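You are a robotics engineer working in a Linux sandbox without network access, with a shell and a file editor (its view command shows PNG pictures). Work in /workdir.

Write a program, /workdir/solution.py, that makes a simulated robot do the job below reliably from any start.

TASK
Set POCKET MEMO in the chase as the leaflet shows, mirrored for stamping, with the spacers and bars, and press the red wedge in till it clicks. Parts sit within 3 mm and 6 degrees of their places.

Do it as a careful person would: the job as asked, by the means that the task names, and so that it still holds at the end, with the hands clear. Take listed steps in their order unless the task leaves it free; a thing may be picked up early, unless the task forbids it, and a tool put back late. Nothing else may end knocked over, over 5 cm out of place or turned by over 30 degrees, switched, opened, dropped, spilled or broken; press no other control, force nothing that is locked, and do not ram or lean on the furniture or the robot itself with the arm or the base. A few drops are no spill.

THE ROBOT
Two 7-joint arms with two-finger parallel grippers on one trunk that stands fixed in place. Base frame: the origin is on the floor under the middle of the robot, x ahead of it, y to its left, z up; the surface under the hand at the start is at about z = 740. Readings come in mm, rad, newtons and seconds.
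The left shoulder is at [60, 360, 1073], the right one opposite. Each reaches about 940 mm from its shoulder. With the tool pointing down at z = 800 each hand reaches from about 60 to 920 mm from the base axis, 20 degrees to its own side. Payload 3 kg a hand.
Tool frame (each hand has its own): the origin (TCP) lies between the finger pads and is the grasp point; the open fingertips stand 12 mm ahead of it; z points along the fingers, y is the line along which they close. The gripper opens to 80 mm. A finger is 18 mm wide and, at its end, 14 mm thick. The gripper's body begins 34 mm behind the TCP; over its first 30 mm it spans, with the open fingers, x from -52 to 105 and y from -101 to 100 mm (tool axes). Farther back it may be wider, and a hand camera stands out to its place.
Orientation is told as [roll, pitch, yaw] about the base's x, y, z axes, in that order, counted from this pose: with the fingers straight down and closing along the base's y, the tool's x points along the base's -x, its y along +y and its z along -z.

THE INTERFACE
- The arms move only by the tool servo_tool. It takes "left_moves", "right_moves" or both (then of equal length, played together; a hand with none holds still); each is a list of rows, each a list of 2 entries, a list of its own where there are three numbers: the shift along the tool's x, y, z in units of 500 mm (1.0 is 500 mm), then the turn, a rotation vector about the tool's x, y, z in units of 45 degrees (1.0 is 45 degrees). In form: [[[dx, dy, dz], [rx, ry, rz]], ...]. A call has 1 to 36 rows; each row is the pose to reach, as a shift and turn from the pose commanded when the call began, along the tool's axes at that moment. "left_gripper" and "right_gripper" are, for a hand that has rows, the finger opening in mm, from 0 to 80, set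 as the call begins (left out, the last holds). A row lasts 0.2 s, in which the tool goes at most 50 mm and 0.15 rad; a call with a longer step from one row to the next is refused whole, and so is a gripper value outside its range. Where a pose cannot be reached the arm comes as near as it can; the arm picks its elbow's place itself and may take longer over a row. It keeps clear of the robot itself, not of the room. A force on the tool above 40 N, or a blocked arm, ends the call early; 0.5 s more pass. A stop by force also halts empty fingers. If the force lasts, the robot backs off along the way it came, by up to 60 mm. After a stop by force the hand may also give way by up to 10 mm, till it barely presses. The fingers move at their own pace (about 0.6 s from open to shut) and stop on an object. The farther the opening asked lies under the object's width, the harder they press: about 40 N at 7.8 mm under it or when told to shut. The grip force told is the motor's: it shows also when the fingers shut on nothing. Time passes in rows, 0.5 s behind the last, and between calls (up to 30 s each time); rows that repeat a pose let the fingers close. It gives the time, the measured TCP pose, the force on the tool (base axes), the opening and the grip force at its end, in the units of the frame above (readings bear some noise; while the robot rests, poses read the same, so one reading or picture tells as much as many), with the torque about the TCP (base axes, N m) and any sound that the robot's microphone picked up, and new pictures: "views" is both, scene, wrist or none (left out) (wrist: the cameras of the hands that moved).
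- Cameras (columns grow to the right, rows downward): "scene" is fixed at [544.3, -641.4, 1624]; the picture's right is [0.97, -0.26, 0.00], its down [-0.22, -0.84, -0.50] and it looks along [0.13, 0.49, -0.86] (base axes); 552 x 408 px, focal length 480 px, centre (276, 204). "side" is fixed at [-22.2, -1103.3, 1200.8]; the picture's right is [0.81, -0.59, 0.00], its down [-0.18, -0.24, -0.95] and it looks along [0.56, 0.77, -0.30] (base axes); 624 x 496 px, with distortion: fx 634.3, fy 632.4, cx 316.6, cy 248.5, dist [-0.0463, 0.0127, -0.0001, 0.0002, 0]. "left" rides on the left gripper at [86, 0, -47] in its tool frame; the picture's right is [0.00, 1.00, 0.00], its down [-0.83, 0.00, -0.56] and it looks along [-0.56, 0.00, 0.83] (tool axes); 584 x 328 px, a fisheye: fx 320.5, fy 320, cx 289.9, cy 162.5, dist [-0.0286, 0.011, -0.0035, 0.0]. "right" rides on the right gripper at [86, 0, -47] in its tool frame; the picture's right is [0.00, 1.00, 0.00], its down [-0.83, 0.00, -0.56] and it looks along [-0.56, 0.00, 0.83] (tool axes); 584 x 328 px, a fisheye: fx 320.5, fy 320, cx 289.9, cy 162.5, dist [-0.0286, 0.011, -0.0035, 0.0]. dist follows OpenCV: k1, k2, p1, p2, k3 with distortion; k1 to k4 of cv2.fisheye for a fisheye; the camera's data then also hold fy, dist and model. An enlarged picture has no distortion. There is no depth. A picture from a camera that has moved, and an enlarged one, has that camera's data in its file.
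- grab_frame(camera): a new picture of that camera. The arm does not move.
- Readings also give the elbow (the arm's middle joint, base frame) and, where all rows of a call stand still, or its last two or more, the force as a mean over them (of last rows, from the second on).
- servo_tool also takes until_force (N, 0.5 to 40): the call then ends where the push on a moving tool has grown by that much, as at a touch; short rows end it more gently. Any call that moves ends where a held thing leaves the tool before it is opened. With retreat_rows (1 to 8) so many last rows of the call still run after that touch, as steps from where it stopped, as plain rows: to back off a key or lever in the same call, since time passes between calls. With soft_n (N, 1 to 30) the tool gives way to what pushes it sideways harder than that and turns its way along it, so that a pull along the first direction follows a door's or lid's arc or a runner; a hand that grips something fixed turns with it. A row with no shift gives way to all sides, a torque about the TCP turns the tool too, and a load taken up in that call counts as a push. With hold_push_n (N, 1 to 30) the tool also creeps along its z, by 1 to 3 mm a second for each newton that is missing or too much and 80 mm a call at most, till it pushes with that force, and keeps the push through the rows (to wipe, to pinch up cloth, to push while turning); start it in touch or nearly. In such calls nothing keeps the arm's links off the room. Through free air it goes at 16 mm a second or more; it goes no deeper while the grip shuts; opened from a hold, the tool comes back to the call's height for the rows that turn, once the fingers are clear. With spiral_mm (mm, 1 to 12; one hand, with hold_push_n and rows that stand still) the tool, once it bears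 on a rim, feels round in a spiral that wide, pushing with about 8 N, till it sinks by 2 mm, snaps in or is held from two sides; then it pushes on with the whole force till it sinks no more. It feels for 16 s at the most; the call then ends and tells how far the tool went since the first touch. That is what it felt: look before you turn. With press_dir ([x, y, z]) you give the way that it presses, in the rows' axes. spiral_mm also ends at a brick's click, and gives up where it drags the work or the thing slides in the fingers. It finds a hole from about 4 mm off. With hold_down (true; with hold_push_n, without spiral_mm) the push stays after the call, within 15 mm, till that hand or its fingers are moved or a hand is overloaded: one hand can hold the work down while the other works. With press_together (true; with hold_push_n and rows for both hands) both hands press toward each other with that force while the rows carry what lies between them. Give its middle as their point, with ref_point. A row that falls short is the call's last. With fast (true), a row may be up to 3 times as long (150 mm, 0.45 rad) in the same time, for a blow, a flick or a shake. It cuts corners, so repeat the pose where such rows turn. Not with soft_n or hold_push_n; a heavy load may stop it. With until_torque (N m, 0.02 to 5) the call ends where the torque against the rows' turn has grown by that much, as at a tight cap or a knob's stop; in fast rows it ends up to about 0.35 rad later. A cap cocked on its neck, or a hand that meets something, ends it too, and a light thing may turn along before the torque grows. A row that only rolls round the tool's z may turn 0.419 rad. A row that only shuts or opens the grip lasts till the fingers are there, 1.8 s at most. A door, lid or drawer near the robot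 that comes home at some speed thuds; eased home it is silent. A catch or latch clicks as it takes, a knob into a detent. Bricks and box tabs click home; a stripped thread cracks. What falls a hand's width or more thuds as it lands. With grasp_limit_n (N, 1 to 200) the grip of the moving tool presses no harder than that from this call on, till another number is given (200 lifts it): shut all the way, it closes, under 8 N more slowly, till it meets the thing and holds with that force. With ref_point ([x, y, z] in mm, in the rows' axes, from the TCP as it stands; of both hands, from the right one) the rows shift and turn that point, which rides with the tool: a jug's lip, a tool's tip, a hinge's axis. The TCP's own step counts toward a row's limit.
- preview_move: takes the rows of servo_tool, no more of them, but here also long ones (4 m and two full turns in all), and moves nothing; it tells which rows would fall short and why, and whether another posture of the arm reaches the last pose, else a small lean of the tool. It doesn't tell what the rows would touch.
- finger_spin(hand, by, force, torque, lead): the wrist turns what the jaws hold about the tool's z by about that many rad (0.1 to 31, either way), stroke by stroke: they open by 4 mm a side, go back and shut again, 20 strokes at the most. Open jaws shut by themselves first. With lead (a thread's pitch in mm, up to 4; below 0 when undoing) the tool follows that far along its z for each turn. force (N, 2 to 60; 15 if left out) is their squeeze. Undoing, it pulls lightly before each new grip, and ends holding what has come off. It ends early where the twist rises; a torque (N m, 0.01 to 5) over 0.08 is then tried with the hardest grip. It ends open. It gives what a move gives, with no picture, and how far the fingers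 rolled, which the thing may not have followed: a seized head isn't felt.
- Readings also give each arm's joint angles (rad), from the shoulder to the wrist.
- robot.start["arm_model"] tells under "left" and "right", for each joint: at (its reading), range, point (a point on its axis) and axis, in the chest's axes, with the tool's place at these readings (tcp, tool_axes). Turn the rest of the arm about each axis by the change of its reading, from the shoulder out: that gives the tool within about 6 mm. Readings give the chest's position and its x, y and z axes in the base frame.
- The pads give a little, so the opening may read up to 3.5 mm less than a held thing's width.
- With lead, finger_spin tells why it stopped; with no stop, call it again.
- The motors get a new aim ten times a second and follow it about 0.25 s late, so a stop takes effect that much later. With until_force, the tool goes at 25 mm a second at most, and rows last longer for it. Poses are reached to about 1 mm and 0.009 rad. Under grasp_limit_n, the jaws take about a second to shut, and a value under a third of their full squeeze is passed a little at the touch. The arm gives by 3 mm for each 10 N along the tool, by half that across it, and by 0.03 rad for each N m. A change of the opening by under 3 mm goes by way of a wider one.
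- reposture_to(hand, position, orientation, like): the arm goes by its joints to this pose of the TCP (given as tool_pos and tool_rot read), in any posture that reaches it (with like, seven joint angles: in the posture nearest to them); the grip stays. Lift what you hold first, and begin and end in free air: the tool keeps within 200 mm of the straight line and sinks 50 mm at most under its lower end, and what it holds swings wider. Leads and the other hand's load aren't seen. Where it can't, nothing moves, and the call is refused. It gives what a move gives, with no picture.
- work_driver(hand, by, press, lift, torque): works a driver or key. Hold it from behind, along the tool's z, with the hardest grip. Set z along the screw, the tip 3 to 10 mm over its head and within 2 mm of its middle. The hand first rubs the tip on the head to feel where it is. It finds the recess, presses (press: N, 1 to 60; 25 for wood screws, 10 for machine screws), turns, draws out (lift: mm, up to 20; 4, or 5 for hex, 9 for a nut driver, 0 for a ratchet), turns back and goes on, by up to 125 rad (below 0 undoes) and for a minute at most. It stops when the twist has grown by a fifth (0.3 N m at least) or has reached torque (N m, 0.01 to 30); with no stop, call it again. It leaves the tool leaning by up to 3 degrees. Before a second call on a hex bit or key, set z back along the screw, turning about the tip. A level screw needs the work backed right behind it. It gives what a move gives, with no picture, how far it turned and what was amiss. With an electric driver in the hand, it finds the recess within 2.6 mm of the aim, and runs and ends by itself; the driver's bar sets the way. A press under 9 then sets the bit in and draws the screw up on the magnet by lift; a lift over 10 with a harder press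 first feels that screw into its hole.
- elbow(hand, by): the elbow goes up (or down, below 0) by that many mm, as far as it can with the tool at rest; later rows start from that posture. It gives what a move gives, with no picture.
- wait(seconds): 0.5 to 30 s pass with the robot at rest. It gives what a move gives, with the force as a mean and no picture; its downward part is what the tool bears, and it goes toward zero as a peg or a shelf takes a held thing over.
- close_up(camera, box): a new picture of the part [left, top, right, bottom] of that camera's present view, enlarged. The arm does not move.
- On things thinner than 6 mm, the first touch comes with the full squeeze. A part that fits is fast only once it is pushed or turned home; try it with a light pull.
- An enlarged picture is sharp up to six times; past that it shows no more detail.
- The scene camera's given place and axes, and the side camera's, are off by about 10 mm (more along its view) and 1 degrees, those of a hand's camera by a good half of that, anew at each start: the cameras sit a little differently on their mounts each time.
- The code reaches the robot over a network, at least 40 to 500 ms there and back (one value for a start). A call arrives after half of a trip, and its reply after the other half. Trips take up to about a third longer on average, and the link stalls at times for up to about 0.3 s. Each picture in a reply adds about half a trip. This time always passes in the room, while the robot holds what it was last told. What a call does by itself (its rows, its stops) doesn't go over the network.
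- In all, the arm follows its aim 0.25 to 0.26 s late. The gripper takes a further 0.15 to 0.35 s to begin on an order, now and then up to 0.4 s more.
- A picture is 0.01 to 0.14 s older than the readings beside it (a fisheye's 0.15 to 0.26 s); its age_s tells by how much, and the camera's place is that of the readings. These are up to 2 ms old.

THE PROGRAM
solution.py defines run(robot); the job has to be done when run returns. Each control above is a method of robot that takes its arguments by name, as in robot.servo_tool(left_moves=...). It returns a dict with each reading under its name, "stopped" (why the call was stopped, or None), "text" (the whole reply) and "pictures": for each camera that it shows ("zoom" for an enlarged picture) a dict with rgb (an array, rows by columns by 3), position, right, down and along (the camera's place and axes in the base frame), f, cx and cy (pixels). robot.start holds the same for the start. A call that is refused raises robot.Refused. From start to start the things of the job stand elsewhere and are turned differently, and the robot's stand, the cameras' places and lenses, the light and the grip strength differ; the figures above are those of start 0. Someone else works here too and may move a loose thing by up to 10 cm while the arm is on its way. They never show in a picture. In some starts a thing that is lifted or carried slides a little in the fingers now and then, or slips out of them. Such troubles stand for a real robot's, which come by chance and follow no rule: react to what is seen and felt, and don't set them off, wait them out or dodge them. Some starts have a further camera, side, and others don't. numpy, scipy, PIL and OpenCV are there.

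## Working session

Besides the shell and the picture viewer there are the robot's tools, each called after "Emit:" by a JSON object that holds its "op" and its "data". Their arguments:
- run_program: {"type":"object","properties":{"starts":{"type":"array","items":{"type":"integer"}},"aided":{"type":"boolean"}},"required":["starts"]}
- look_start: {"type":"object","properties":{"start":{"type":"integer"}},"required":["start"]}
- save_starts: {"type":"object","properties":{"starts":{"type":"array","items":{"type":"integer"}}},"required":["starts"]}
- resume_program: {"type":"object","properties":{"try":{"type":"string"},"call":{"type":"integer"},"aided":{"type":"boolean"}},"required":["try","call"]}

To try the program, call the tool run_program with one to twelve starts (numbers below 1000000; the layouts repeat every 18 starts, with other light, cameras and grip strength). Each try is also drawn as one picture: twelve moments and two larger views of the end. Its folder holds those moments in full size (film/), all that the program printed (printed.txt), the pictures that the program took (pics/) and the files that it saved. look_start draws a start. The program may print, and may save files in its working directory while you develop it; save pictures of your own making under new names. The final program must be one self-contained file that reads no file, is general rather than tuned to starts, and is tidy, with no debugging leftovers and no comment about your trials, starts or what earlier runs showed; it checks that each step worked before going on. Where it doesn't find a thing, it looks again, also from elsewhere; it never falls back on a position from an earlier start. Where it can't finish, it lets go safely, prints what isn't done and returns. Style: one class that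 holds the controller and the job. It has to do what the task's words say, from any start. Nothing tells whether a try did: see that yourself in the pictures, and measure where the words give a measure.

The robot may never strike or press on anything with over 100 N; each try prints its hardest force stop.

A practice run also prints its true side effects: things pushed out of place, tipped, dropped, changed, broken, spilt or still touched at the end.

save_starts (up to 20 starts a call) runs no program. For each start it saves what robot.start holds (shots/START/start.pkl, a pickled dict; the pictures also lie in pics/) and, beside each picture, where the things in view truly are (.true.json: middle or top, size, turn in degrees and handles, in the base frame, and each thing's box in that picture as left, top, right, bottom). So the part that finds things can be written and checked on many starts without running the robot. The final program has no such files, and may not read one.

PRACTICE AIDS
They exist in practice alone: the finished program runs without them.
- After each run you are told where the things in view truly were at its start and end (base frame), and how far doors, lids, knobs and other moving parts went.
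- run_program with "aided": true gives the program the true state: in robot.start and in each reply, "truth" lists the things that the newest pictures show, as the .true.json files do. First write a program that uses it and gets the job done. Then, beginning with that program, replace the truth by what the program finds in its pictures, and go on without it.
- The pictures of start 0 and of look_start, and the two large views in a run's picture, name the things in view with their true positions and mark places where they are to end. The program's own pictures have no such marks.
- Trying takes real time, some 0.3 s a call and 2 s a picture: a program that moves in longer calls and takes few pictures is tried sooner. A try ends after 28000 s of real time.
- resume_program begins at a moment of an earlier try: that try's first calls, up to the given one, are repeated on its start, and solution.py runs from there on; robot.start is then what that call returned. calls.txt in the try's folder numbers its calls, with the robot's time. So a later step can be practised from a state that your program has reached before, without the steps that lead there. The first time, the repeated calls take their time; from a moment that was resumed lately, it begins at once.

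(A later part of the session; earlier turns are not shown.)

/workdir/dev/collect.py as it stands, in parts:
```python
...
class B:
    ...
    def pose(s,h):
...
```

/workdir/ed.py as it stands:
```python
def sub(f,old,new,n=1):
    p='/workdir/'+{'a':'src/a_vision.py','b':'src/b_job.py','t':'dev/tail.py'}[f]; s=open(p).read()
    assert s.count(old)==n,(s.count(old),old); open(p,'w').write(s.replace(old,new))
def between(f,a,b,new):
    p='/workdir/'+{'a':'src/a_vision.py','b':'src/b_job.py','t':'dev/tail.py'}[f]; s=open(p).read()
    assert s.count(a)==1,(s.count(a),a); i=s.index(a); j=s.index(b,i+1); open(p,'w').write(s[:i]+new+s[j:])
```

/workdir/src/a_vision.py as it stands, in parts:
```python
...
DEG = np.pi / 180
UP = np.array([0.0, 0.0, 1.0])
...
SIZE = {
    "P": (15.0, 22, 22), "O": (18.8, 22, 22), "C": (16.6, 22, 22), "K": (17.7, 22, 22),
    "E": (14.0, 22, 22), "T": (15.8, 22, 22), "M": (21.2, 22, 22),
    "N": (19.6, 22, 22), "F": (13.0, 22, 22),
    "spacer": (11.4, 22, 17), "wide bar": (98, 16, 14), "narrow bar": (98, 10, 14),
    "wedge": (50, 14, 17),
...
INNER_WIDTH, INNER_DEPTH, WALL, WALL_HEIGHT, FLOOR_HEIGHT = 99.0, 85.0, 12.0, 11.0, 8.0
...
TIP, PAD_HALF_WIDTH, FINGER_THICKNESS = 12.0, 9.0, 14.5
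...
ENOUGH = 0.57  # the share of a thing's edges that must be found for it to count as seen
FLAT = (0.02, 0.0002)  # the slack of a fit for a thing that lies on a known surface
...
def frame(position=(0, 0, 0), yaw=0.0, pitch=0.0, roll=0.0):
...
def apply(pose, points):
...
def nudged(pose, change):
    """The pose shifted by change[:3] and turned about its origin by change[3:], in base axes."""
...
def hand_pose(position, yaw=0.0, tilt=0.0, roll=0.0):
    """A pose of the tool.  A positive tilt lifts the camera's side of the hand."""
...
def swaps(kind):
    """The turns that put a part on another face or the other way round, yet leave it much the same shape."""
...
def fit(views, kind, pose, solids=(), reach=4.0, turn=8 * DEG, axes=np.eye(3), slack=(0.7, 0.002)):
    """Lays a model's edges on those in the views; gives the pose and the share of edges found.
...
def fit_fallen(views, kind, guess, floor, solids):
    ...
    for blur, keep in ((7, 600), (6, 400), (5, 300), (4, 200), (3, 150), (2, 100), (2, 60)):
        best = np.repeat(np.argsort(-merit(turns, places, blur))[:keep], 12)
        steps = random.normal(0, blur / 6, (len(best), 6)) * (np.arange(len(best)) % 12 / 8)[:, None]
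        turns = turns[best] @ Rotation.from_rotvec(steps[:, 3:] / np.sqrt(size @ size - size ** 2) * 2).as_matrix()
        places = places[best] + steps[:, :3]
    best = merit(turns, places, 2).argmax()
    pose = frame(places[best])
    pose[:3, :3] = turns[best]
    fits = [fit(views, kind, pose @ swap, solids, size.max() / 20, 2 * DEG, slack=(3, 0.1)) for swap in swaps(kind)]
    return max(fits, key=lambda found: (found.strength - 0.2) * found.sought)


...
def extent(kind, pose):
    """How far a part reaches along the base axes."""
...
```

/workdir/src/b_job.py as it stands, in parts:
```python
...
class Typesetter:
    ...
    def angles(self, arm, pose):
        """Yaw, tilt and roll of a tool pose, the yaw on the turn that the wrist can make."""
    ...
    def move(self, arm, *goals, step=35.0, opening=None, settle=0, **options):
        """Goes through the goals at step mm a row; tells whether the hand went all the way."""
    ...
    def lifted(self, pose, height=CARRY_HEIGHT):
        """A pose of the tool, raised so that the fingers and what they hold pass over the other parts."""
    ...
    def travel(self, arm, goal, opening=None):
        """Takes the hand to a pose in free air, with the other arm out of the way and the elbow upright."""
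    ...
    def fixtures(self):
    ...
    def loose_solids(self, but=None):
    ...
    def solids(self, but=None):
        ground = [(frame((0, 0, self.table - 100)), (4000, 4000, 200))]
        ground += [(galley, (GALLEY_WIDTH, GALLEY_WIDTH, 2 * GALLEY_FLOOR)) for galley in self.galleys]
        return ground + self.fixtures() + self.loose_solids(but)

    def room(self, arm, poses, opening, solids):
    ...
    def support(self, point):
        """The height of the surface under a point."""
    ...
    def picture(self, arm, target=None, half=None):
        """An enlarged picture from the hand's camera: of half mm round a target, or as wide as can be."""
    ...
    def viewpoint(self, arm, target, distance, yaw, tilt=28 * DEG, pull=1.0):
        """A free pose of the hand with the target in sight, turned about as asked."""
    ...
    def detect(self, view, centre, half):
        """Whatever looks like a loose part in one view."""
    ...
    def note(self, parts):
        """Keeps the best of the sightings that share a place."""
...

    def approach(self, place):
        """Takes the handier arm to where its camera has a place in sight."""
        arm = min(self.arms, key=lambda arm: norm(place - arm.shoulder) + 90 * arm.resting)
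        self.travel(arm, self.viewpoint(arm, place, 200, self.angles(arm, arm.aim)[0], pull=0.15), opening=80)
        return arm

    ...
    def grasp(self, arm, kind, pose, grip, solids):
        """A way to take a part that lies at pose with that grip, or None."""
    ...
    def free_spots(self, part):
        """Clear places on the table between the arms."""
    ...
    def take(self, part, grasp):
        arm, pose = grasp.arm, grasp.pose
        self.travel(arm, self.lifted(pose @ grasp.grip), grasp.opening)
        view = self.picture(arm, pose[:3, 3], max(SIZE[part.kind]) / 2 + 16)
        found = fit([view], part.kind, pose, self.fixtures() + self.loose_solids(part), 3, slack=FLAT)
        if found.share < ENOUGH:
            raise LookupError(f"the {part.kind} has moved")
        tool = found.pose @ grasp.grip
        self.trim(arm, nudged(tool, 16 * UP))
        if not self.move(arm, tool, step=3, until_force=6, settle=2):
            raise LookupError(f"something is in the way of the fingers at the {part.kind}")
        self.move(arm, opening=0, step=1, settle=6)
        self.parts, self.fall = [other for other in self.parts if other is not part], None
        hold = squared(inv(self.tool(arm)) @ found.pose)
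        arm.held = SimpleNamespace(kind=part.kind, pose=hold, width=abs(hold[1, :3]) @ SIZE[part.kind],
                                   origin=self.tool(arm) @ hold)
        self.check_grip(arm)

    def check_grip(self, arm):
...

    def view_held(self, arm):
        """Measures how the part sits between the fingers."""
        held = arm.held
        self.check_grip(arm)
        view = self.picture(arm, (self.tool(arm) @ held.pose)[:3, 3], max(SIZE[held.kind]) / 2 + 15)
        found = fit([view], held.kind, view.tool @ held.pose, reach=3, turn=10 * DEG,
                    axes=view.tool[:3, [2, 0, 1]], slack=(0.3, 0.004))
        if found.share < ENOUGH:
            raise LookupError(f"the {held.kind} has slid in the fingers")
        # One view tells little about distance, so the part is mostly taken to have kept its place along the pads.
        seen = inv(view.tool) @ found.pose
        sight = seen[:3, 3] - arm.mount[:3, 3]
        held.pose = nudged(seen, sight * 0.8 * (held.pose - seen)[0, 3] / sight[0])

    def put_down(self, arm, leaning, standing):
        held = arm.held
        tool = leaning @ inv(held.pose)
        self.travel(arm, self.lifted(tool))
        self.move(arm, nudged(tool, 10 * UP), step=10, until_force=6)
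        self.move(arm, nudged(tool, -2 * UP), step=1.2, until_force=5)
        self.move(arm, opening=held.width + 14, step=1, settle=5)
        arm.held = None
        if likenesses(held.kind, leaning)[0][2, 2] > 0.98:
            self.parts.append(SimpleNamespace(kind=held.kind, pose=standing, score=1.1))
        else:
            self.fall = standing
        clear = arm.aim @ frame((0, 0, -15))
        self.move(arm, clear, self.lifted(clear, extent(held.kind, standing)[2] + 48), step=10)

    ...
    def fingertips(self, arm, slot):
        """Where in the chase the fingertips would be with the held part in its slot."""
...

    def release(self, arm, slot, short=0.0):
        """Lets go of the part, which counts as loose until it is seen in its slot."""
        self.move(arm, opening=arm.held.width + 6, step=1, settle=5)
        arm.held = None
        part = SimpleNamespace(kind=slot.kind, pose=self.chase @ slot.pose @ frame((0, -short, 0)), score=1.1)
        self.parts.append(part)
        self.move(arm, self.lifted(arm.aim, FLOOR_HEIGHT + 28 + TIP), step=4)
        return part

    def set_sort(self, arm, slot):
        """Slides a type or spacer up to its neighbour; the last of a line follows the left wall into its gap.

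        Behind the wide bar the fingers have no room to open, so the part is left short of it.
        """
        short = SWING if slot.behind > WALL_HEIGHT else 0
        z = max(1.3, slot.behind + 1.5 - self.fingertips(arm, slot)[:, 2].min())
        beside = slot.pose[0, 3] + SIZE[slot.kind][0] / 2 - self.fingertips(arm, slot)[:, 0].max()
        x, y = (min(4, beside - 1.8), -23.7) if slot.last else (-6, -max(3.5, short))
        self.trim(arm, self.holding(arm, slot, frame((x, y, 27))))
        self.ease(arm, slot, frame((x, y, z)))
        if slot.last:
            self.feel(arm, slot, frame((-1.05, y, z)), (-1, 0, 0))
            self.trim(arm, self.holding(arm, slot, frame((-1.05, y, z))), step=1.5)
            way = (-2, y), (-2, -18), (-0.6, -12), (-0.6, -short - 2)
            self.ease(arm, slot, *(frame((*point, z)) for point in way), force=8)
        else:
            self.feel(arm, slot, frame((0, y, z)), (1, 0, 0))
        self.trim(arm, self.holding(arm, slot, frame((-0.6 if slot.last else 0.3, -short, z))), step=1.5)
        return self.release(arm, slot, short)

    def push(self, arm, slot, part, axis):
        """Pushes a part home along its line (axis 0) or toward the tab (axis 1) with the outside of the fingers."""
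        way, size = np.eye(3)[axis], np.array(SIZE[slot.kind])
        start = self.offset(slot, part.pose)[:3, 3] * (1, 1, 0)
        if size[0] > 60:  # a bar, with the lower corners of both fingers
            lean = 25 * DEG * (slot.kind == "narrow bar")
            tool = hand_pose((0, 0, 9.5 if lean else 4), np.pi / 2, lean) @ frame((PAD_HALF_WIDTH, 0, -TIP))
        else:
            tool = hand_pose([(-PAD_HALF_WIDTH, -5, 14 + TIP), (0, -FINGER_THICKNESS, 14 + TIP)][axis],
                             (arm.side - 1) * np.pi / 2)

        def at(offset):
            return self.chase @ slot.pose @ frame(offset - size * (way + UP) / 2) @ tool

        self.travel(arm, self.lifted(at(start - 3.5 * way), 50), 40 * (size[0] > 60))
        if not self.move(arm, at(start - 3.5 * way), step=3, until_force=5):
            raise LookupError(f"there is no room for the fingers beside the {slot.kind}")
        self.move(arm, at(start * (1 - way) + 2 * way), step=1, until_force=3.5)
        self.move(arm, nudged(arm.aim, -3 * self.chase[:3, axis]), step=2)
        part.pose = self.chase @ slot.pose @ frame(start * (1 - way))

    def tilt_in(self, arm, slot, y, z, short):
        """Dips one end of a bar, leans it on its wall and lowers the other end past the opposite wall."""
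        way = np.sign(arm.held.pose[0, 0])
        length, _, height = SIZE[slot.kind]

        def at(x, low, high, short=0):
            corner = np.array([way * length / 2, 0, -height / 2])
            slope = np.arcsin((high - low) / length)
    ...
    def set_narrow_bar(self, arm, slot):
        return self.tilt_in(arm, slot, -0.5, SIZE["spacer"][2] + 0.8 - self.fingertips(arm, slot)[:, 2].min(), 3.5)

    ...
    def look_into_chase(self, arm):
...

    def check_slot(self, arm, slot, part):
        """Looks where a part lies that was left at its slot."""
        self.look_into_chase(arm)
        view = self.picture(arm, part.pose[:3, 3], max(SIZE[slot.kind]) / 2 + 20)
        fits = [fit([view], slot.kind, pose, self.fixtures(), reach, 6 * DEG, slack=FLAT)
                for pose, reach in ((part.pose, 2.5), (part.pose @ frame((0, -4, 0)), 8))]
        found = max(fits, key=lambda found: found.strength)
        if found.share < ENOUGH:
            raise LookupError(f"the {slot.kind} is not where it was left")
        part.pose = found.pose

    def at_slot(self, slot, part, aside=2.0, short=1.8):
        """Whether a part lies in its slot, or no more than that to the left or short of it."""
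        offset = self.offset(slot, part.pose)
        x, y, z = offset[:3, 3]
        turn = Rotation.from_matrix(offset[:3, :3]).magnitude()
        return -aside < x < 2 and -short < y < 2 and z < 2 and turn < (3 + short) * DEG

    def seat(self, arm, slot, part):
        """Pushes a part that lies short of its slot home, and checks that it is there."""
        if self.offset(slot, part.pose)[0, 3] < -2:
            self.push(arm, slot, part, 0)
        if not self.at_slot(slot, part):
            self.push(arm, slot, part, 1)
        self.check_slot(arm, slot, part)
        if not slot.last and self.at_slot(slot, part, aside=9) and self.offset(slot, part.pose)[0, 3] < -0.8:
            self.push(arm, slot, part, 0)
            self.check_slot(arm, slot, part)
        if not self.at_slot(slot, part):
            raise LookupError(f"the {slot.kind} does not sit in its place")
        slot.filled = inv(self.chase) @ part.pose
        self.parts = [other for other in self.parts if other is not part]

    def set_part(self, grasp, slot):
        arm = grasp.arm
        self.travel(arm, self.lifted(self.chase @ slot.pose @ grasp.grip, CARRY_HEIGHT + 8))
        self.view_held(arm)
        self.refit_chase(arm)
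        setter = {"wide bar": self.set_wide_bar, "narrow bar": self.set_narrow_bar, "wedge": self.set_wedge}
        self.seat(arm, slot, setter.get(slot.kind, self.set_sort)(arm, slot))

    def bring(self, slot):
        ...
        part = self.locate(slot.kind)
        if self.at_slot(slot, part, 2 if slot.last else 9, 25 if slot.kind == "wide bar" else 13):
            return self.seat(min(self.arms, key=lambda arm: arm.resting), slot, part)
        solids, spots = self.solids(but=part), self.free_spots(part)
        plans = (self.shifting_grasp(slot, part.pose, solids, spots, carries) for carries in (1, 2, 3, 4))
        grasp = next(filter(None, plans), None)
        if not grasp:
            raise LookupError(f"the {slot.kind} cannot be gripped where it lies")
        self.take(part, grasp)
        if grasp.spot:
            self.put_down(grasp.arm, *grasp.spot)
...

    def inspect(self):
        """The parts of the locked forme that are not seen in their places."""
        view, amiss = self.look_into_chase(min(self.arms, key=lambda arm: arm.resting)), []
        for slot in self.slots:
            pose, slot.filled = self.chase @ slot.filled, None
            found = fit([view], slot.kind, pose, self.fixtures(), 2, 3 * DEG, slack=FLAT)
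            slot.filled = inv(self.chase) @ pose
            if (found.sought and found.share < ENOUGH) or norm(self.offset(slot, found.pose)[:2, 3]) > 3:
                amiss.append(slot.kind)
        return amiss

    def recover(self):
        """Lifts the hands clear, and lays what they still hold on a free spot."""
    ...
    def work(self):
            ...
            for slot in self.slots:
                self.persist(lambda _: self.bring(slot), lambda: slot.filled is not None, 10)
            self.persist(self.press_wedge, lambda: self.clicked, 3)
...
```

View /workdir/pics/m.png

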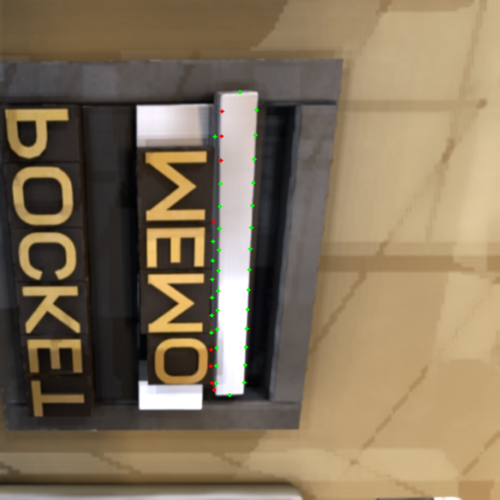

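```bash
cd /workdir && cp src/b_job.py /tmp/b_job_c4.py && python3 - <<'E'
from ed import *
# held view
between('b','    def view_held(self, arm):','    def put_down(','''    def view_held(self, arm):
        """Checks that the part is still between the fingers, and measures how a short one sits there."""
        held = arm.held
        length = max(SIZE[held.kind])
        self.check_grip(arm)
        view = self.picture(arm, (self.tool(arm) @ held.pose)[:3, 3], length / 2 + 15)
        found = fit([view], held.kind, view.tool @ held.pose, reach=3, turn=6 * DEG,
                    axes=view.tool[:3, [2, 0, 1]], slack=(0.3, 0.004))
        if found.share < ENOUGH * (1 if length < 30 else 0.8):
            raise LookupError(f"the {held.kind} has slid in the fingers")
        if length < 30:
            # One view tells little about distance, so the part is mostly taken to have kept its place along the pads.
            seen = inv(view.tool) @ found.pose
            sight = seen[:3, 3] - arm.mount[:3, 3]
            held.pose = nudged(seen, sight * 0.8 * (held.pose - seen)[0, 3] / sight[0])

''')
# push with a direction, confirmed by touch
between('b','    def push(self, arm, slot, part, axis):','    def tilt_in(','''    def push(self, arm, slot, part, way):
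        """Pushes a part home, along its line or toward the tab, with the outside of the fingers."""
        way, size = np.array(way, float), np.array(SIZE[slot.kind])
        start = self.offset(slot, part.pose)[:3, 3] * (1, 1, 0)
        home = start * (1 - abs(way))
        broadside = size[0] > 60 and way[1] > 0
        if broadside:  # a bar, with the lower corners of both fingers
            lean = 25 * DEG * (slot.kind == "narrow bar")
            tool = hand_pose((0, 0, 9.5 if lean else 4), np.pi / 2, lean) @ frame((PAD_HALF_WIDTH, 0, -TIP))
        else:
            beside = (0, -FINGER_THICKNESS) if way[1] else (-PAD_HALF_WIDTH * way[0], size[1] / 2 - 16)
            tool = hand_pose((*beside, 14 + TIP), (arm.side - 1) * np.pi / 2)

        def at(offset):
            return self.chase @ slot.pose @ frame(offset - size * (way + UP) / 2) @ tool

        self.travel(arm, self.lifted(at(start - 3.5 * way), 50), 40 * broadside)
        if not self.move(arm, at(start - 3.5 * way), step=3, until_force=5):
            raise LookupError(f"there is no room for the fingers beside the {slot.kind}")
        for _ in range(2):  # an early stop may be noise, so it is tried once more
            self.move(arm, at(home + 2 * way), step=1, until_force=3.5)
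            missing = (at(home) - self.tool(arm))[:3, 3] @ self.chase[:3, :3] @ way
            if missing < 1.2:
                break
        self.move(arm, nudged(arm.aim, -3 * self.chase[:3, :3] @ way), step=2)
        part.pose = self.chase @ slot.pose @ frame(home - max(missing - 0.5, 0) * way)

''')
sub('b','self.fingertips(arm, slot)[:, 2].min(), 3.5)','self.fingertips(arm, slot)[:, 2].min(), 7)')
between('b','    def check_slot(self, arm, slot, part):','    def set_part(','''    def check_slot(self, arm, slot, part):
        """Looks where a part lies that was left at its slot; in doubt, it lies where it was felt to be."""
        self.look_into_chase(arm)
        view = self.picture(arm, part.pose[:3, 3], max(SIZE[slot.kind]) / 2 + 20)
        fits = [fit([view], slot.kind, part.pose @ frame((0, -short, 0)), self.fixtures(), reach, turn * DEG, slack=FLAT)
                for short, reach, turn in ((0, 0.8, 1), (0, 2.5, 6), (4, 8, 6))]
        found = max(fits, key=lambda found: found.strength + 0.1 * (found is fits[0] and found.share > 0.75))
        if found.share < ENOUGH:
            raise LookupError(f"the {slot.kind} is not where it was left")
        part.pose = found.pose

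    def at_slot(self, slot, part, left=2.0, right=2.0, short=2.0, high=2.0):
        """Whether a part lies in its slot, or no more than that beside, short of or above it."""
        offset = self.offset(slot, part.pose)
        x, y, z = offset[:3, 3]
        turn = Rotation.from_matrix(offset[:3, :3]).magnitude()
        return -left < x < right and -short < y < 2.5 and z < high and turn < (3 + short) * DEG

    def within_push(self, slot, part):
        """Whether pushing will get a part into its slot; a bar may rest with one end on the wall."""
        if "bar" in slot.kind:
            return self.at_slot(slot, part, left=14, right=14, short=25, high=8)
        return self.at_slot(slot, part, left=2 if slot.last else 9, short=13)

    def seat(self, arm, slot, part):
        """Pushes a part that lies short of its slot home, and checks that it is there."""
        self.fall = part.pose
        beside = self.offset(slot, part.pose)[0, 3]
        if abs(beside) > 2:
            self.push(arm, slot, part, (-np.sign(beside), 0, 0))
        if not self.at_slot(slot, part):
            self.push(arm, slot, part, (0, 1, 0))
        self.check_slot(arm, slot, part)
        if not slot.last and self.at_slot(slot, part, left=9) and self.offset(slot, part.pose)[0, 3] < -0.8:
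            self.push(arm, slot, part, (1, 0, 0))
            self.check_slot(arm, slot, part)
        if not self.at_slot(slot, part):
            raise LookupError(f"the {slot.kind} does not sit in its place")
        slot.filled, self.fall = inv(self.chase) @ part.pose, None

''')
sub('b','''        if self.at_slot(slot, part, 2 if slot.last else 9, 25 if slot.kind == "wide bar" else 13):
''','''        if self.within_push(slot, part):
''')
E
grep -n "self.parts\|self.fall" src/b_job.py
```

```text
108:        self.galleys, self.parts = [], []
109:        self.fall = None  # where the part in work was last, if it may have toppled
246:        return [(part.pose, np.add(SIZE[part.kind], 2 * RELIEF * UP)) for part in self.parts
395:        self.parts = []
397:            rivals = [(other.pose, SIZE[other.kind]) for other in self.parts]
399:                self.parts.append(part)
416:        self.note(sightings + [other for other in self.parts if norm(other.pose[:3, 3] - place) > 45])
417:        near = [other for other in self.parts if other.kind == part.kind and norm(other.pose[:3, 3] - place) < 45]
453:        self.fall = found.pose
469:        if self.fall is not None:
470:            hits = [(score / (1 + norm((pose - self.fall)[:2, 3]) / 200), rest, pose) for score, rest, pose in hits]
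471:            hits.append((1.0 if extent(kind, self.fall)[2] > 40 else 0.2, None, self.fall))
479:            if self.fall is None:
483:                    choices = [part for part in self.parts if part.kind == kind and part.score > 0.45 - 0.1 * attempt]
488:                views = [self.picture(self.approach(self.fall[:3, 3]), self.fall[:3, 3], 130)]
584:        self.parts, self.fall = [other for other in self.parts if other is not part], None
619:            self.parts.append(SimpleNamespace(kind=held.kind, pose=standing, score=1.1))
621:            self.fall = standing
667:        self.parts.append(part)
786:        self.fall = part.pose
798:        slot.filled, self.fall = inv(self.chase) @ part.pose, None
851:                self.fall = frame((*(arm.aim @ held.pose)[:2, 3], self.table + 15))
879:            self.persist(self.get_bearings, lambda: self.parts, 3)
```

```bash
cd /workdir && python3 - <<'E'
from ed import *
between('b','    def release(self, arm, slot, short=0.0):','    def set_sort(','''    def release(self, arm, slot, short=0.0):
        """Lets go of the part so far short of its slot, and gives it."""
        self.move(arm, opening=arm.held.width + 6, step=1, settle=5)
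        arm.held = None
        self.move(arm, self.lifted(arm.aim, FLOOR_HEIGHT + 28 + TIP), step=4)
        return SimpleNamespace(kind=slot.kind, pose=self.chase @ slot.pose @ frame((0, -short, 0)))

''')
sub('b','''        self.fall = part.pose
        beside''','''        self.parts, self.fall = [other for other in self.parts if other is not part], part.pose
        beside''')
sub('b','''            hits.append((1.0 if extent(kind, self.fall)[2] > 40 else 0.2, None, self.fall))
''','''            hard_to_spot = extent(kind, self.fall)[2] > 40 or self.support(self.fall[:3, 3]) == self.chase[2, 3]
            hits.append((1.0 if hard_to_spot else 0.2, None, self.fall))
''')
sub('a','''    fits = [fit(views, kind, pose @ swap, solids, size.max() / 20, 2 * DEG, slack=(3, 0.1)) for swap in swaps(kind)]
''','''    fits = [fit(views, kind, start, solids, size.max() / 20, 2 * DEG, slack=(3, 0.1))
            for start in (guess, *(pose @ swaps(kind)))]
''')
between('b','    def approach(self, place):','        near = [','''    def glance(self, place, but=None):
        """Takes a picture of a place with the handier arm, and notes the parts round it (but those of one kind)."""
        arm = min(self.arms, key=lambda arm: norm(place - arm.shoulder) + 90 * arm.resting)
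        self.travel(arm, self.viewpoint(arm, place, 200, self.angles(arm, arm.aim)[0], pull=0.15), opening=80)
        view = self.picture(arm, place, 130)
        self.note([part for part in self.detect(view, place, 125) if part.kind != but]
                  + [part for part in self.parts if part.kind == but or norm(part.pose[:3, 3] - place) > 45])
        return view

    def examine(self, part):
        """Looks closely at a part; gives it as it lies now, or None."""
        place, part.score = part.pose[:3, 3], 0.0
        arm = self.glance(place).arm
''')
sub('b','''views = [self.picture(self.approach(self.fall[:3, 3]), self.fall[:3, 3], 130)]''','''views = [self.glance(self.fall[:3, 3], but=kind)]''')
# snags
sub('b','''        self.galleys, self.parts = [], []
''','''        self.galleys, self.parts = [], []
        self.snags = []  # places where the fingers met something unseen
''')
sub('b','''        return ground + self.fixtures() + self.loose_solids(but)
''','''        return ground + self.fixtures() + self.loose_solids(but)
''')
sub('b','''            raise LookupError(f"something is in the way of the fingers at the {part.kind}")
        self.move(arm, opening=0, step=1, settle=6)
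        self.parts, self.fall = [other for other in self.parts if other is not part], None
''','''            tips = apply(self.tool(arm), [(0, side * (grasp.opening / 2 + 9), TIP) for side in (-1, 1)])
            self.snags += [(frame(tip - 10 * UP), (12, 12, 20)) for tip in tips]
            raise LookupError(f"something is in the way of the fingers at the {part.kind}")
        self.move(arm, opening=0, step=1, settle=6)
        self.parts, self.fall, self.snags = [other for other in self.parts if other is not part], None, []
''')
sub('b','''        solids, spots = self.solids(but=part), self.free_spots(part)
''','''        solids, spots = self.solids(but=part) + self.snags, self.free_spots(part)
''')
sub('b','''        if not grasp:
            raise LookupError(f"the {slot.kind} cannot''','''        if not grasp:
            self.snags, self.fall = [], part.pose
            self.parts = [other for other in self.parts if other is not part]
            raise LookupError(f"the {slot.kind} cannot''')
sub('b','slot.filled is not None, 10)','slot.filled is not None, 14)')
between('b','    def inspect(self):','    def recover(','''    def inspect(self):
        """The parts of the locked forme that are not seen in their places; the wide bar lies sunk out of sight."""
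        view, amiss = self.look_into_chase(min(self.arms, key=lambda arm: arm.resting)), []
        for slot in self.slots:
            pose, slot.filled = self.chase @ slot.filled, None
            found = fit([view], slot.kind, pose, self.fixtures(), 2, 3 * DEG, slack=FLAT)
            slot.filled = inv(self.chase) @ pose
            if slot.kind != "wide bar" and (found.share < ENOUGH or norm(self.offset(slot, found.pose)[:2, 3]) > 3):
                amiss.append(slot.kind)
        return amiss

''')
E
grep -n "approach" src/b_job.py dev/tail.py; python3 build.py && echo ok
```

```text
ok
```

Emit:
{"op": "run_program", "data": {"starts": [14,7,6,2,9,10,11,12,15,16], "aided": true}}

```text
start 14: the program ran to its end; ended at 1681 s after 722 calls; force stops 0; side effects: none; picture: runs/033_start14/film.png
truly, at the start (base frame, mm): letter p type middle [785.0, -349.0, 752.0], turned 21.0 degrees; letter o type middle [917.0, -273.0, 752.0], turned -78.0 degrees; letter c type middle [646.0, 348.0, 752.0], turned 150.0 degrees; letter k type middle [832.0, -264.0, 752.0], turned 63.0 degrees; letter e type middle [561.0, 37.0, 752.0], turned -7.0 degrees; letter t type middle [646.0, -290.0, 756.0], turned -164.0 degrees; blank spacer middle [717.0, -129.0, 748.0], turned 2.0 degrees; letter m type middle [450.0, 60.0, 752.0], turned -69.0 degrees; letter e type middle [756.0, -106.0, 752.0], turned 167.0 degrees; letter m type middle [535.0, -31.0, 752.0], turned 41.0 degrees; letter o type middle [587.0, -443.0, 752.0], turned -158.0 degrees; blank spacer middle [436.0, 270.0, 748.0], turned 77.0 degrees; wide bar middle [388.0, 49.0, 747.0], turned 85.0 degrees; narrow bar middle [701.0, -477.0, 747.0], turned 84.0 degrees; locking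 wedge middle [843.0, -364.0, 748.0], turned -171.0 degrees; type galley middle [654.0, 146.0, 744.0], turned -92.0 degrees
truly, at the end (base frame, mm): letter p type middle [652.0, -122.0, 760.0], turned -90.0 degrees; letter o type middle [903.0, -264.0, 752.0], turned -88.0 degrees; letter c type middle [652.0, -88.0, 760.0], turned -90.0 degrees; letter k type middle [652.0, -71.0, 760.0], turned -90.0 degrees; letter e type middle [652.0, -55.0, 760.0], turned -90.0 degrees; letter t type middle [652.0, -39.0, 760.0], turned -90.0 degrees; blank spacer middle [613.0, -124.0, 756.0], turned -90.0 degrees; letter m type middle [614.0, -73.0, 760.0], turned -90.0 degrees; letter e type middle [614.0, -90.0, 760.0], turned -90.0 degrees; letter m type middle [613.0, -108.0, 760.0], turned -90.0 degrees; letter o type middle [652.0, -105.0, 760.0], turned -90.0 degrees; blank spacer middle [436.0, 270.0, 748.0], turned 77.0 degrees; wide bar middle [633.0, -80.0, 755.0], turned 90.0 degrees; narrow bar middle [701.0, -477.0, 747.0], turned 84.0 degrees; locking wedge middle [843.0, -364.0, 748.0], turned -171.0 degrees; letter f type middle [595.0, -220.0, 756.0], turned -95.0 degrees
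Trying again: the O is not in the fingers as it should be.
Trying again: the O is not in the fingers as it should be.
Trying again: the O is not in the fingers as it should be.
Trying again: the O is not in the fingers as it should be.
Trying again: the O is not in the fingers as it should be.
Trying again: the O is not in the fingers as it should be.
Trying again: the O is not in the fingers as it should be.
Trying again: the O is not in the fingers as it should be.
Trying again: the O is not in the fingers as it should be.
Trying again: the O is not in the fingers as it should be.
Trying again: the O is not in the fingers as it should be.
Trying again: the O is not in the fingers as it should be.
Trying again: the O is not in the fingers as it should be.
Trying again: the O is not in the fingers as it should be.
Stopped, as a step failed again and again. Not set: O, spacer, narrow bar, wedge. The wedge is not locked.

start 7: the program ran to its end; ended at 1382 s after 806 calls; force stops 0; side effects: none; picture: runs/033_start7/film.png
truly, at the start (base frame, mm): letter p type middle [457.0, -290.0, 752.0], turned -79.0 degrees; letter o type middle [444.0, 43.0, 752.0], turned 166.0 degrees; letter c type middle [438.0, 218.0, 752.0], turned 178.0 degrees; letter k type middle [466.0, -131.0, 752.0], turned 104.0 degrees; letter e type middle [574.0, 220.0, 756.0], turned 71.0 degrees; letter t type middle [643.0, -491.0, 752.0], turned 173.0 degrees; blank spacer middle [535.0, -315.0, 752.0], turned 36.0 degrees; letter m type middle [433.0, -65.0, 752.0], turned 95.0 degrees; letter e type middle [433.0, 337.0, 752.0], turned 69.0 degrees; letter m type middle [710.0, 307.0, 752.0], turned 17.0 degrees; letter o type middle [685.0, -87.0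, 752.0], turned 10.0 degrees; blank spacer middle [542.0, 304.0, 748.0], turned 77.0 degrees; wide bar middle [608.0, 324.0, 747.0], turned -113.0 degrees; narrow bar middle [468.0, -443.0, 747.0], turned -107.0 degrees; locking wedge middle [778.0, -391.0, 748.0], turned -26.0 degrees; letter n type middle [666.0, 154.0, 756.0], turned -99.0 degrees
truly, at the end (base frame, mm): letter p type middle [602.0, -72.0, 760.0], turned -90.0 degrees; letter o type middle [602.0, -55.0, 760.0], turned 90.0 degrees; letter c type middle [602.0, -38.0, 760.0], turned -90.0 degrees; letter k type middle [602.0, -20.0, 760.0], turned -90.0 degrees; letter e type middle [602.0, -4.0, 760.0], turned -90.0 degrees; letter t type middle [602.0, 11.0, 760.0], turned -90.0 degrees; blank spacer middle [564.0, 14.0, 756.0], turned 90.0 degrees; letter m type middle [564.0, -58.0, 760.0], turned -90.0 degrees; letter e type middle [564.0, -40.0, 760.0], turned -90.0 degrees; letter m type middle [564.0, -22.0, 760.0], turned -90.0 degrees; letter o type middle [551.0, -1.0, 760.0], turned -90.0 degrees; blank spacer middle [563.0, -74.0, 756.0], turned -90.0 degrees; wide bar middle [583.0, -30.0, 755.0], turned 90.0 degrees; narrow bar middle [423.0, 5.0, 747.0], turned 175.0 degrees; locking wedge middle [778.0, -391.0, 748.0], turned -26.0 degrees; letter f type middle [564.0, -186.0, 756.0], turned -99.0 degrees
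Trying again: the narrow bar met something on its way into the chase.
Trying again: the narrow bar met something on its way into the chase.
Trying again: the narrow bar met something on its way into the chase.
Trying again: the narrow bar met something on its way into the chase.
Trying again: the narrow bar met something on its way into the chase.
Trying again: the narrow bar met something on its way into the chase.
Trying again: the narrow bar met something on its way into the chase.
Trying again: the narrow bar met something on its way into the chase.
Trying again: the narrow bar met something on its way into the chase.
Trying again: the narrow bar met something on its way into the chase.
Trying again: the narrow bar met something on its way into the chase.
Trying again: the narrow bar met something on its way into the chase.
Trying again: the narrow bar met something on its way into the chase.
Stopped, as a step failed again and again. Not set: narrow bar, wedge. The wedge is not locked.

start 6: the program ran to its end; ended at 1471 s after 701 calls; force stops 0; side effects: none; picture: runs/033_start6/film.png
truly, at the start (base frame, mm): letter p type middle [640.0, -448.0, 752.0], turned 18.0 degrees; letter o type middle [674.0, -355.0, 752.0], turned -66.0 degrees; letter c type middle [867.0, 291.0, 752.0], turned 2.0 degrees; letter k type middle [807.0, -293.0, 752.0], turned 123.0 degrees; letter e type middle [552.0, 206.0, 752.0], turned 100.0 degrees; letter t type middle [692.0, -201.0, 756.0], turned 145.0 degrees; blank spacer middle [809.0, -357.0, 748.0], turned -161.0 degrees; letter m type middle [597.0, 364.0, 752.0], turned 88.0 degrees; letter e type middle [686.0, 432.0, 752.0], turned 161.0 degrees; letter m type middle [781.0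, 5.0, 752.0], turned -139.0 degrees; letter o type middle [606.0, -394.0, 752.0], turned 131.0 degrees; blank spacer middle [579.0, -21.0, 748.0], turned 142.0 degrees; wide bar middle [684.0, 363.0, 747.0], turned 34.0 degrees; narrow bar middle [724.0, -410.0, 747.0], turned 92.0 degrees; locking wedge middle [474.0, -103.0, 748.0], turned 34.0 degrees; type galley middle [700.0, 215.0, 744.0], turned -90.0 degrees
truly, at the end (base frame, mm): letter p type middle [702.0, -22.0, 760.0], turned -90.0 degrees; letter o type middle [702.0, -5.0, 760.0], turned -90.0 degrees; letter c type middle [702.0, 13.0, 760.0], turned -90.0 degrees; letter k type middle [702.0, 30.0, 760.0], turned -90.0 degrees; letter e type middle [702.0, 46.0, 760.0], turned -90.0 degrees; letter t type middle [702.0, 62.0, 760.0], turned -90.0 degrees; blank spacer middle [664.0, 64.0, 756.0], turned -90.0 degrees; letter m type middle [664.0, -7.0, 760.0], turned -90.0 degrees; letter e type middle [664.0, 10.0, 760.0], turned -90.0 degrees; letter m type middle [664.0, 28.0, 760.0], turned -90.0 degrees; letter o type middle [664.0, 48.0, 760.0], turned 90.0 degrees; blank spacer middle [664.0, -23.0, 756.0], turned -90.0 degrees; wide bar middle [683.0, 20.0, 755.0], turned -90.0 degrees; narrow bar middle [648.0, 20.0, 755.0], turned 90.0 degrees; locking wedge middle [635.0, 20.0, 757.0], turned 90.0 degrees
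Trying again: the O has moved.
Trying again: the wide bar met something on its way into the chase.
Trying again: the left hand was stopped on its way.
The wedge has clicked; all is in place.

start 2: the program ran to its end; ended at 1056 s after 606 calls; force stops 0; side effects: none; picture: runs/033_start2/film.png
truly, at the start (base frame, mm): letter p type middle [578.0, -374.0, 752.0], turned 1.0 degrees; letter o type middle [401.0, -190.0, 752.0], turned -48.0 degrees; letter c type middle [539.0, 314.0, 752.0], turned -42.0 degrees; letter k type middle [521.0, 28.0, 752.0], turned 9.0 degrees; letter e type middle [589.0, 336.0, 752.0], turned 54.0 degrees; letter t type middle [459.0, -244.0, 752.0], turned 85.0 degrees; blank spacer middle [771.0, -147.0, 748.0], turned -144.0 degrees; letter m type middle [634.0, 260.0, 756.0], turned -140.0 degrees; letter e type middle [623.0, 103.0, 752.0], turned 89.0 degrees; letter m type middle [590.0, 198.0, 756.0], turned -171.0 degrees; letter o type middle [626.0, -364.0, 752.0], turned -171.0 degrees; blank spacer middle [713.0, 77.0, 748.0], turned 10.0 degrees; wide bar middle [548.0, 393.0, 747.0], turned -25.0 degrees; narrow bar middle [842.0, -208.0, 747.0], turned -131.0 degrees; locking wedge middle [711.0, -401.0, 748.0], turned 79.0 degrees; type galley middle [650.0, 215.0, 744.0], turned -90.0 degrees
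truly, at the end (base frame, mm): letter p type middle [652.0, -22.0, 760.0], turned -90.0 degrees; letter o type middle [614.0, 48.0, 760.0], turned -90.0 degrees; letter c type middle [652.0, 13.0, 760.0], turned -90.0 degrees; letter k type middle [652.0, 30.0, 760.0], turned -90.0 degrees; letter e type middle [652.0, 46.0, 760.0], turned -90.0 degrees; letter t type middle [652.0, 62.0, 760.0], turned -90.0 degrees; blank spacer middle [614.0, 64.0, 756.0], turned -90.0 degrees; letter m type middle [614.0, -7.0, 760.0], turned -90.0 degrees; letter e type middle [614.0, 10.0, 760.0], turned -90.0 degrees; letter m type middle [614.0, 28.0, 760.0], turned -90.0 degrees; letter o type middle [652.0, -5.0, 760.0], turned 90.0 degrees; blank spacer middle [614.0, -24.0, 756.0], turned -90.0 degrees; wide bar middle [633.0, 20.0, 755.0], turned -90.0 degrees; narrow bar middle [598.0, 20.0, 755.0], turned 90.0 degrees; locking wedge middle [585.0, 20.0, 757.0], turned 90.0 degrees
Trying again: the P has moved.
The wedge has clicked; all is in place.

start 9: the program ran to its end; ended at 1124 s after 561 calls; force stops 0; side effects: none; picture: runs/033_start9/film.png
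truly, at the start (base frame, mm): letter p type middle [793.0, -146.0, 752.0], turned 98.0 degrees; letter o type middle [734.0, -390.0, 752.0], turned 136.0 degrees; letter c type middle [863.0, 257.0, 752.0], turned 112.0 degrees; letter k type middle [681.0, -285.0, 756.0], turned -47.0 degrees; letter e type middle [665.0, 291.0, 752.0], turned 20.0 degrees; letter t type middle [581.0, -116.0, 752.0], turned 30.0 degrees; blank spacer middle [801.0, -445.0, 748.0], turned -81.0 degrees; letter m type middle [816.0, 291.0, 752.0], turned -43.0 degrees; letter e type middle [503.0, 148.0, 752.0], turned -133.0 degrees; letter m type middle [674.0, 115.0, 756.0], turned -143.0 degrees; letter o type middle [675.0, -425.0, 752.0], turned 25.0 degrees; blank spacer middle [520.0, 26.0, 748.0], turned 172.0 degrees; wide bar middle [586.0, 259.0, 747.0], turned 26.0 degrees; narrow bar middle [651.0, -529.0, 747.0], turned 170.0 degrees; locking wedge middle [573.0, -376.0, 748.0], turned -106.0 degrees; type galley middle [700.0, 115.0, 744.0], turned -90.0 degrees
truly, at the end (base frame, mm): letter p type middle [703.0, -122.0, 760.0], turned -90.0 degrees; letter o type middle [703.0, -105.0, 760.0], turned 90.0 degrees; letter c type middle [703.0, -88.0, 760.0], turned -90.0 degrees; letter k type middle [703.0, -70.0, 760.0], turned -90.0 degrees; letter e type middle [703.0, -55.0, 760.0], turned -90.0 degrees; letter t type middle [703.0, -38.0, 760.0], turned -90.0 degrees; blank spacer middle [665.0, -36.0, 756.0], turned -90.0 degrees; letter m type middle [665.0, -108.0, 760.0], turned -90.0 degrees; letter e type middle [665.0, -90.0, 760.0], turned -90.0 degrees; letter m type middle [665.0, -72.0, 760.0], turned -90.0 degrees; letter o type middle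 [665.0, -52.0, 760.0], turned 90.0 degrees; blank spacer middle [665.0, -124.0, 756.0], turned 90.0 degrees; wide bar middle [684.0, -81.0, 755.0], turned -90.0 degrees; narrow bar middle [649.0, -81.0, 755.0], turned 90.0 degrees; locking wedge middle [636.0, -80.0, 757.0], turned -90.0 degrees
Trying again: the O has moved.
Trying again: the M does not sit in its place.
The wedge has clicked; all is in place.

start 10: the program ran to its end; ended at 1088 s after 602 calls; force stops 0; side effects: none; picture: runs/033_start10/film.png
truly, at the start (base frame, mm): letter p type middle [801.0, 11.0, 752.0], turned 153.0 degrees; letter o type middle [614.0, -291.0, 752.0], turned -41.0 degrees; letter c type middle [788.0, 436.0, 752.0], turned -96.0 degrees; letter k type middle [771.0, -273.0, 752.0], turned -116.0 degrees; letter e type middle [596.0, 404.0, 752.0], turned 84.0 degrees; letter t type middle [551.0, 52.0, 752.0], turned 162.0 degrees; blank spacer middle [822.0, -221.0, 748.0], turned -150.0 degrees; letter m type middle [473.0, 214.0, 752.0], turned -69.0 degrees; letter e type middle [546.0, 376.0, 752.0], turned -101.0 degrees; letter m type middle [787.0, 340.0, 756.0], turned 85.0 degrees; letter o type middle [828.0, -276.0, 752.0], turned 77.0 degrees; blank spacer middle [582.0, 119.0, 748.0], turned -174.0 degrees; wide bar middle [712.0, 454.0, 747.0], turned 117.0 degrees; narrow bar middle [553.0, -164.0, 747.0], turned 92.0 degrees; locking wedge middle [683.0, -263.0, 748.0], turned 162.0 degrees; letter f type middle [645.0, -70.0, 756.0], turned -95.0 degrees
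truly, at the end (base frame, mm): letter p type middle [702.0, 28.0, 760.0], turned -90.0 degrees; letter o type middle [702.0, 45.0, 760.0], turned -90.0 degrees; letter c type middle [702.0, 62.0, 760.0], turned -90.0 degrees; letter k type middle [702.0, 79.0, 760.0], turned -90.0 degrees; letter e type middle [702.0, 95.0, 760.0], turned -90.0 degrees; letter t type middle [702.0, 110.0, 760.0], turned -90.0 degrees; blank spacer middle [664.0, 113.0, 756.0], turned -90.0 degrees; letter m type middle [664.0, 78.0, 760.0], turned -90.0 degrees; letter e type middle [664.0, 60.0, 760.0], turned -90.0 degrees; letter m type middle [664.0, 42.0, 760.0], turned -90.0 degrees; letter o type middle [664.0, 98.0, 760.0], turned 90.0 degrees; blank spacer middle [664.0, 26.0, 756.0], turned 90.0 degrees; wide bar middle [683.0, 69.0, 755.0], turned -90.0 degrees; narrow bar middle [648.0, 70.0, 755.0], turned -90.0 degrees; locking wedge middle [635.0, 70.0, 757.0], turned 90.0 degrees
Trying again: the P has moved.
Trying again: the left hand was stopped on its way.
The wedge has clicked; all is in place.

start 11: the program ran to its end; ended at 1197 s after 615 calls; force stops 0; side effects: none; picture: runs/033_start11/film.png
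truly, at the start (base frame, mm): letter p type middle [365.0, -308.0, 752.0], turned 64.0 degrees; letter o type middle [444.0, -129.0, 752.0], turned -57.0 degrees; letter c type middle [707.0, 406.0, 752.0], turned -61.0 degrees; letter k type middle [813.0, -213.0, 752.0], turned 31.0 degrees; letter e type middle [607.0, 313.0, 756.0], turned -46.0 degrees; letter t type middle [749.0, -126.0, 752.0], turned 54.0 degrees; blank spacer middle [467.0, -194.0, 748.0], turned -90.0 degrees; letter m type middle [520.0, 421.0, 752.0], turned -154.0 degrees; letter e type middle [384.0, 231.0, 752.0], turned 2.0 degrees; letter m type middle [650.0, 149.0, 752.0], turned 65.0 degrees; letter o type middle [626.0, -181.0, 756.0], turned -174.0 degrees; blank spacer middle [737.0, 191.0, 748.0], turned 134.0 degrees; wide bar middle [439.0, 153.0, 747.0], turned 138.0 degrees; narrow bar middle [731.0, -278.0, 747.0], turned -56.0 degrees; locking wedge middle [651.0, -289.0, 748.0], turned 90.0 degrees; type chase middle [577.0, 70.0, 749.0], turned -90.0 degrees
truly, at the end (base frame, mm): letter p type middle [602.0, 28.0, 760.0], turned -90.0 degrees; letter o type middle [564.0, 98.0, 760.0], turned -90.0 degrees; letter c type middle [602.0, 63.0, 760.0], turned -90.0 degrees; letter k type middle [602.0, 80.0, 760.0], turned -90.0 degrees; letter e type middle [564.0, 60.0, 760.0], turned -90.0 degrees; letter t type middle [602.0, 112.0, 760.0], turned -90.0 degrees; blank spacer middle [564.0, 114.0, 756.0], turned -90.0 degrees; letter m type middle [564.0, 78.0, 760.0], turned -90.0 degrees; letter e type middle [602.0, 96.0, 760.0], turned -90.0 degrees; letter m type middle [564.0, 43.0, 760.0], turned -90.0 degrees; letter o type middle [602.0, 45.0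, 760.0], turned 90.0 degrees; blank spacer middle [564.0, 26.0, 756.0], turned 90.0 degrees; wide bar middle [583.0, 71.0, 755.0], turned -90.0 degrees; narrow bar middle [548.0, 70.0, 755.0], turned -90.0 degrees; locking wedge middle [535.0, 70.0, 757.0], turned 90.0 degrees; type galley middle [600.0, 265.0, 744.0], turned -90.0 degrees
Trying again: the wedge came to rest too early.
The wedge has clicked; all is in place.

start 12: the program ran to its end; ended at 1033 s after 581 calls; force stops 0; side effects: none; picture: runs/033_start12/film.png
truly, at the start (base frame, mm): letter p type middle [688.0, -85.0, 752.0], turned -17.0 degrees; letter o type middle [654.0, -251.0, 756.0], turned 55.0 degrees; letter c type middle [434.0, -152.0, 752.0], turned -109.0 degrees; letter k type middle [552.0, -407.0, 752.0], turned 113.0 degrees; letter e type middle [441.0, 67.0, 752.0], turned 103.0 degrees; letter t type middle [668.0, 16.0, 752.0], turned 48.0 degrees; blank spacer middle [458.0, -314.0, 748.0], turned -121.0 degrees; letter m type middle [432.0, -69.0, 752.0], turned -120.0 degrees; letter e type middle [614.0, 306.0, 752.0], turned 2.0 degrees; letter m type middle [609.0, 241.0, 756.0], turned 157.0 degrees; letter o type middle [386.0, -244.0, 752.0], turned 117.0 degrees; blank spacer middle [414.0, 301.0, 748.0], turned 113.0 degrees; wide bar middle [401.0, 255.0, 747.0], turned 14.0 degrees; narrow bar middle [779.0, -397.0, 747.0], turned -110.0 degrees; locking wedge middle [677.0, -382.0, 748.0], turned -138.0 degrees; letter n type middle [655.0, 165.0, 756.0], turned -96.0 degrees
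truly, at the end (base frame, mm): letter p type middle [602.0, -72.0, 760.0], turned -90.0 degrees; letter o type middle [602.0, -55.0, 760.0], turned 90.0 degrees; letter c type middle [602.0, -38.0, 760.0], turned -90.0 degrees; letter k type middle [602.0, -21.0, 760.0], turned -90.0 degrees; letter e type middle [564.0, -40.0, 760.0], turned -90.0 degrees; letter t type middle [603.0, 11.0, 760.0], turned -90.0 degrees; blank spacer middle [564.0, -74.0, 756.0], turned 90.0 degrees; letter m type middle [564.0, -58.0, 760.0], turned -90.0 degrees; letter e type middle [602.0, -5.0, 760.0], turned -90.0 degrees; letter m type middle [564.0, -23.0, 760.0], turned -90.0 degrees; letter o type middle [564.0, -2.0, 760.0], turned -90.0 degrees; blank spacer middle [565.0, 13.0, 756.0], turned -90.0 degrees; wide bar middle [583.0, -30.0, 755.0], turned -90.0 degrees; narrow bar middle [548.0, -30.0, 755.0], turned 90.0 degrees; locking wedge middle [535.0, -30.0, 757.0], turned -90.0 degrees; letter f type middle [544.0, -160.0, 756.0], turned -95.0 degrees
The wedge has clicked; all is in place.

start 15: the program ran to its end; ended at 866 s after 510 calls; force stops 0; side effects: none; picture: runs/033_start15/film.png
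truly, at the start (base frame, mm): letter p type middle [556.0, 5.0, 752.0], turned 43.0 degrees; letter o type middle [498.0, -66.0, 752.0], turned 67.0 degrees; letter c type middle [774.0, -67.0, 752.0], turned -30.0 degrees; letter k type middle [570.0, -60.0, 752.0], turned -154.0 degrees; letter e type middle [768.0, 335.0, 752.0], turned -14.0 degrees; letter t type middle [728.0, -170.0, 752.0], turned -54.0 degrees; blank spacer middle [509.0, -185.0, 748.0], turned 113.0 degrees; letter m type middle [780.0, 27.0, 756.0], turned -58.0 degrees; letter e type middle [586.0, 307.0, 752.0], turned 94.0 degrees; letter m type middle [558.0, 263.0, 752.0], turned -4.0 degrees; letter o type middle [731.0, -243.0, 756.0], turned 143.0 degrees; blank spacer middle [788.0, -150.0, 748.0], turned 13.0 degrees; wide bar middle [686.0, 272.0, 747.0], turned -31.0 degrees; narrow bar middle [557.0, -433.0, 747.0], turned -157.0 degrees; locking wedge middle [765.0, -478.0, 748.0], turned 147.0 degrees; letter f type middle [663.0, -225.0, 756.0], turned -98.0 degrees
truly, at the end (base frame, mm): letter p type middle [702.0, -122.0, 760.0], turned -90.0 degrees; letter o type middle [702.0, -105.0, 760.0], turned 90.0 degrees; letter c type middle [702.0, -88.0, 760.0], turned -90.0 degrees; letter k type middle [702.0, -71.0, 760.0], turned -90.0 degrees; letter e type middle [702.0, -55.0, 760.0], turned -90.0 degrees; letter t type middle [702.0, -40.0, 760.0], turned -90.0 degrees; blank spacer middle [664.0, -124.0, 756.0], turned -90.0 degrees; letter m type middle [664.0, -108.0, 760.0], turned -90.0 degrees; letter e type middle [664.0, -90.0, 760.0], turned -90.0 degrees; letter m type middle [664.0, -72.0, 760.0], turned -90.0 degrees; letter o type middle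 [664.0, -53.0, 760.0], turned 90.0 degrees; blank spacer middle [664.0, -37.0, 756.0], turned 90.0 degrees; wide bar middle [683.0, -80.0, 755.0], turned -90.0 degrees; narrow bar middle [648.0, -80.0, 755.0], turned -90.0 degrees; locking wedge middle [635.0, -80.0, 757.0], turned 89.0 degrees
The wedge has clicked; all is in place.

start 16: the program ran to its end; ended at 1225 s after 585 calls; force stops 0; side effects: none; picture: runs/033_start16/film.png
truly, at the start (base frame, mm): letter p type middle [517.0, -146.0, 752.0], turned -37.0 degrees; letter o type middle [795.0, -370.0, 752.0], turned -58.0 degrees; letter c type middle [509.0, -40.0, 752.0], turned 110.0 degrees; letter k type middle [852.0, -281.0, 752.0], turned -31.0 degrees; letter e type middle [557.0, 80.0, 752.0], turned -108.0 degrees; letter t type middle [426.0, -368.0, 752.0], turned -138.0 degrees; blank spacer middle [660.0, -430.0, 748.0], turned -143.0 degrees; letter m type middle [477.0, 25.0, 752.0], turned 175.0 degrees; letter e type middle [618.0, 157.0, 756.0], turned 164.0 degrees; letter m type middle [435.0, 283.0, 752.0], turned 128.0 degrees; letter o type middle [689.0, -306.0, 756.0], turned 0.0 degrees; blank spacer middle [495.0, 160.0, 748.0], turned -139.0 degrees; wide bar middle [550.0, 391.0, 747.0], turned -92.0 degrees; narrow bar middle [540.0, -409.0, 747.0], turned 128.0 degrees; locking wedge middle [393.0, -247.0, 748.0], turned -122.0 degrees; type galley middle [638.0, 174.0, 744.0], turned -98.0 degrees
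truly, at the end (base frame, mm): letter p type middle [653.0, -72.0, 760.0], turned -90.0 degrees; letter o type middle [615.0, -2.0, 760.0], turned -90.0 degrees; letter c type middle [653.0, -38.0, 760.0], turned -90.0 degrees; letter k type middle [653.0, -21.0, 760.0], turned -90.0 degrees; letter e type middle [615.0, -40.0, 760.0], turned -90.0 degrees; letter t type middle [653.0, 11.0, 760.0], turned -90.0 degrees; blank spacer middle [615.0, 14.0, 756.0], turned -90.0 degrees; letter m type middle [615.0, -58.0, 760.0], turned -90.0 degrees; letter e type middle [653.0, -5.0, 760.0], turned -90.0 degrees; letter m type middle [615.0, -22.0, 760.0], turned -90.0 degrees; letter o type middle [653.0, -55.0, 760.0], turned -90.0 degrees; blank spacer middle [615.0, -74.0, 756.0], turned 90.0 degrees; wide bar middle [634.0, -30.0, 755.0], turned 90.0 degrees; narrow bar middle [599.0, -29.0, 755.0], turned -90.0 degrees; locking wedge middle [586.0, -30.0, 757.0], turned 90.0 degrees; letter f type middle [588.0, -186.0, 756.0], turned -93.0 degrees
Trying again: the T met something on its way into the chase.
The wedge has clicked; all is in place.
```

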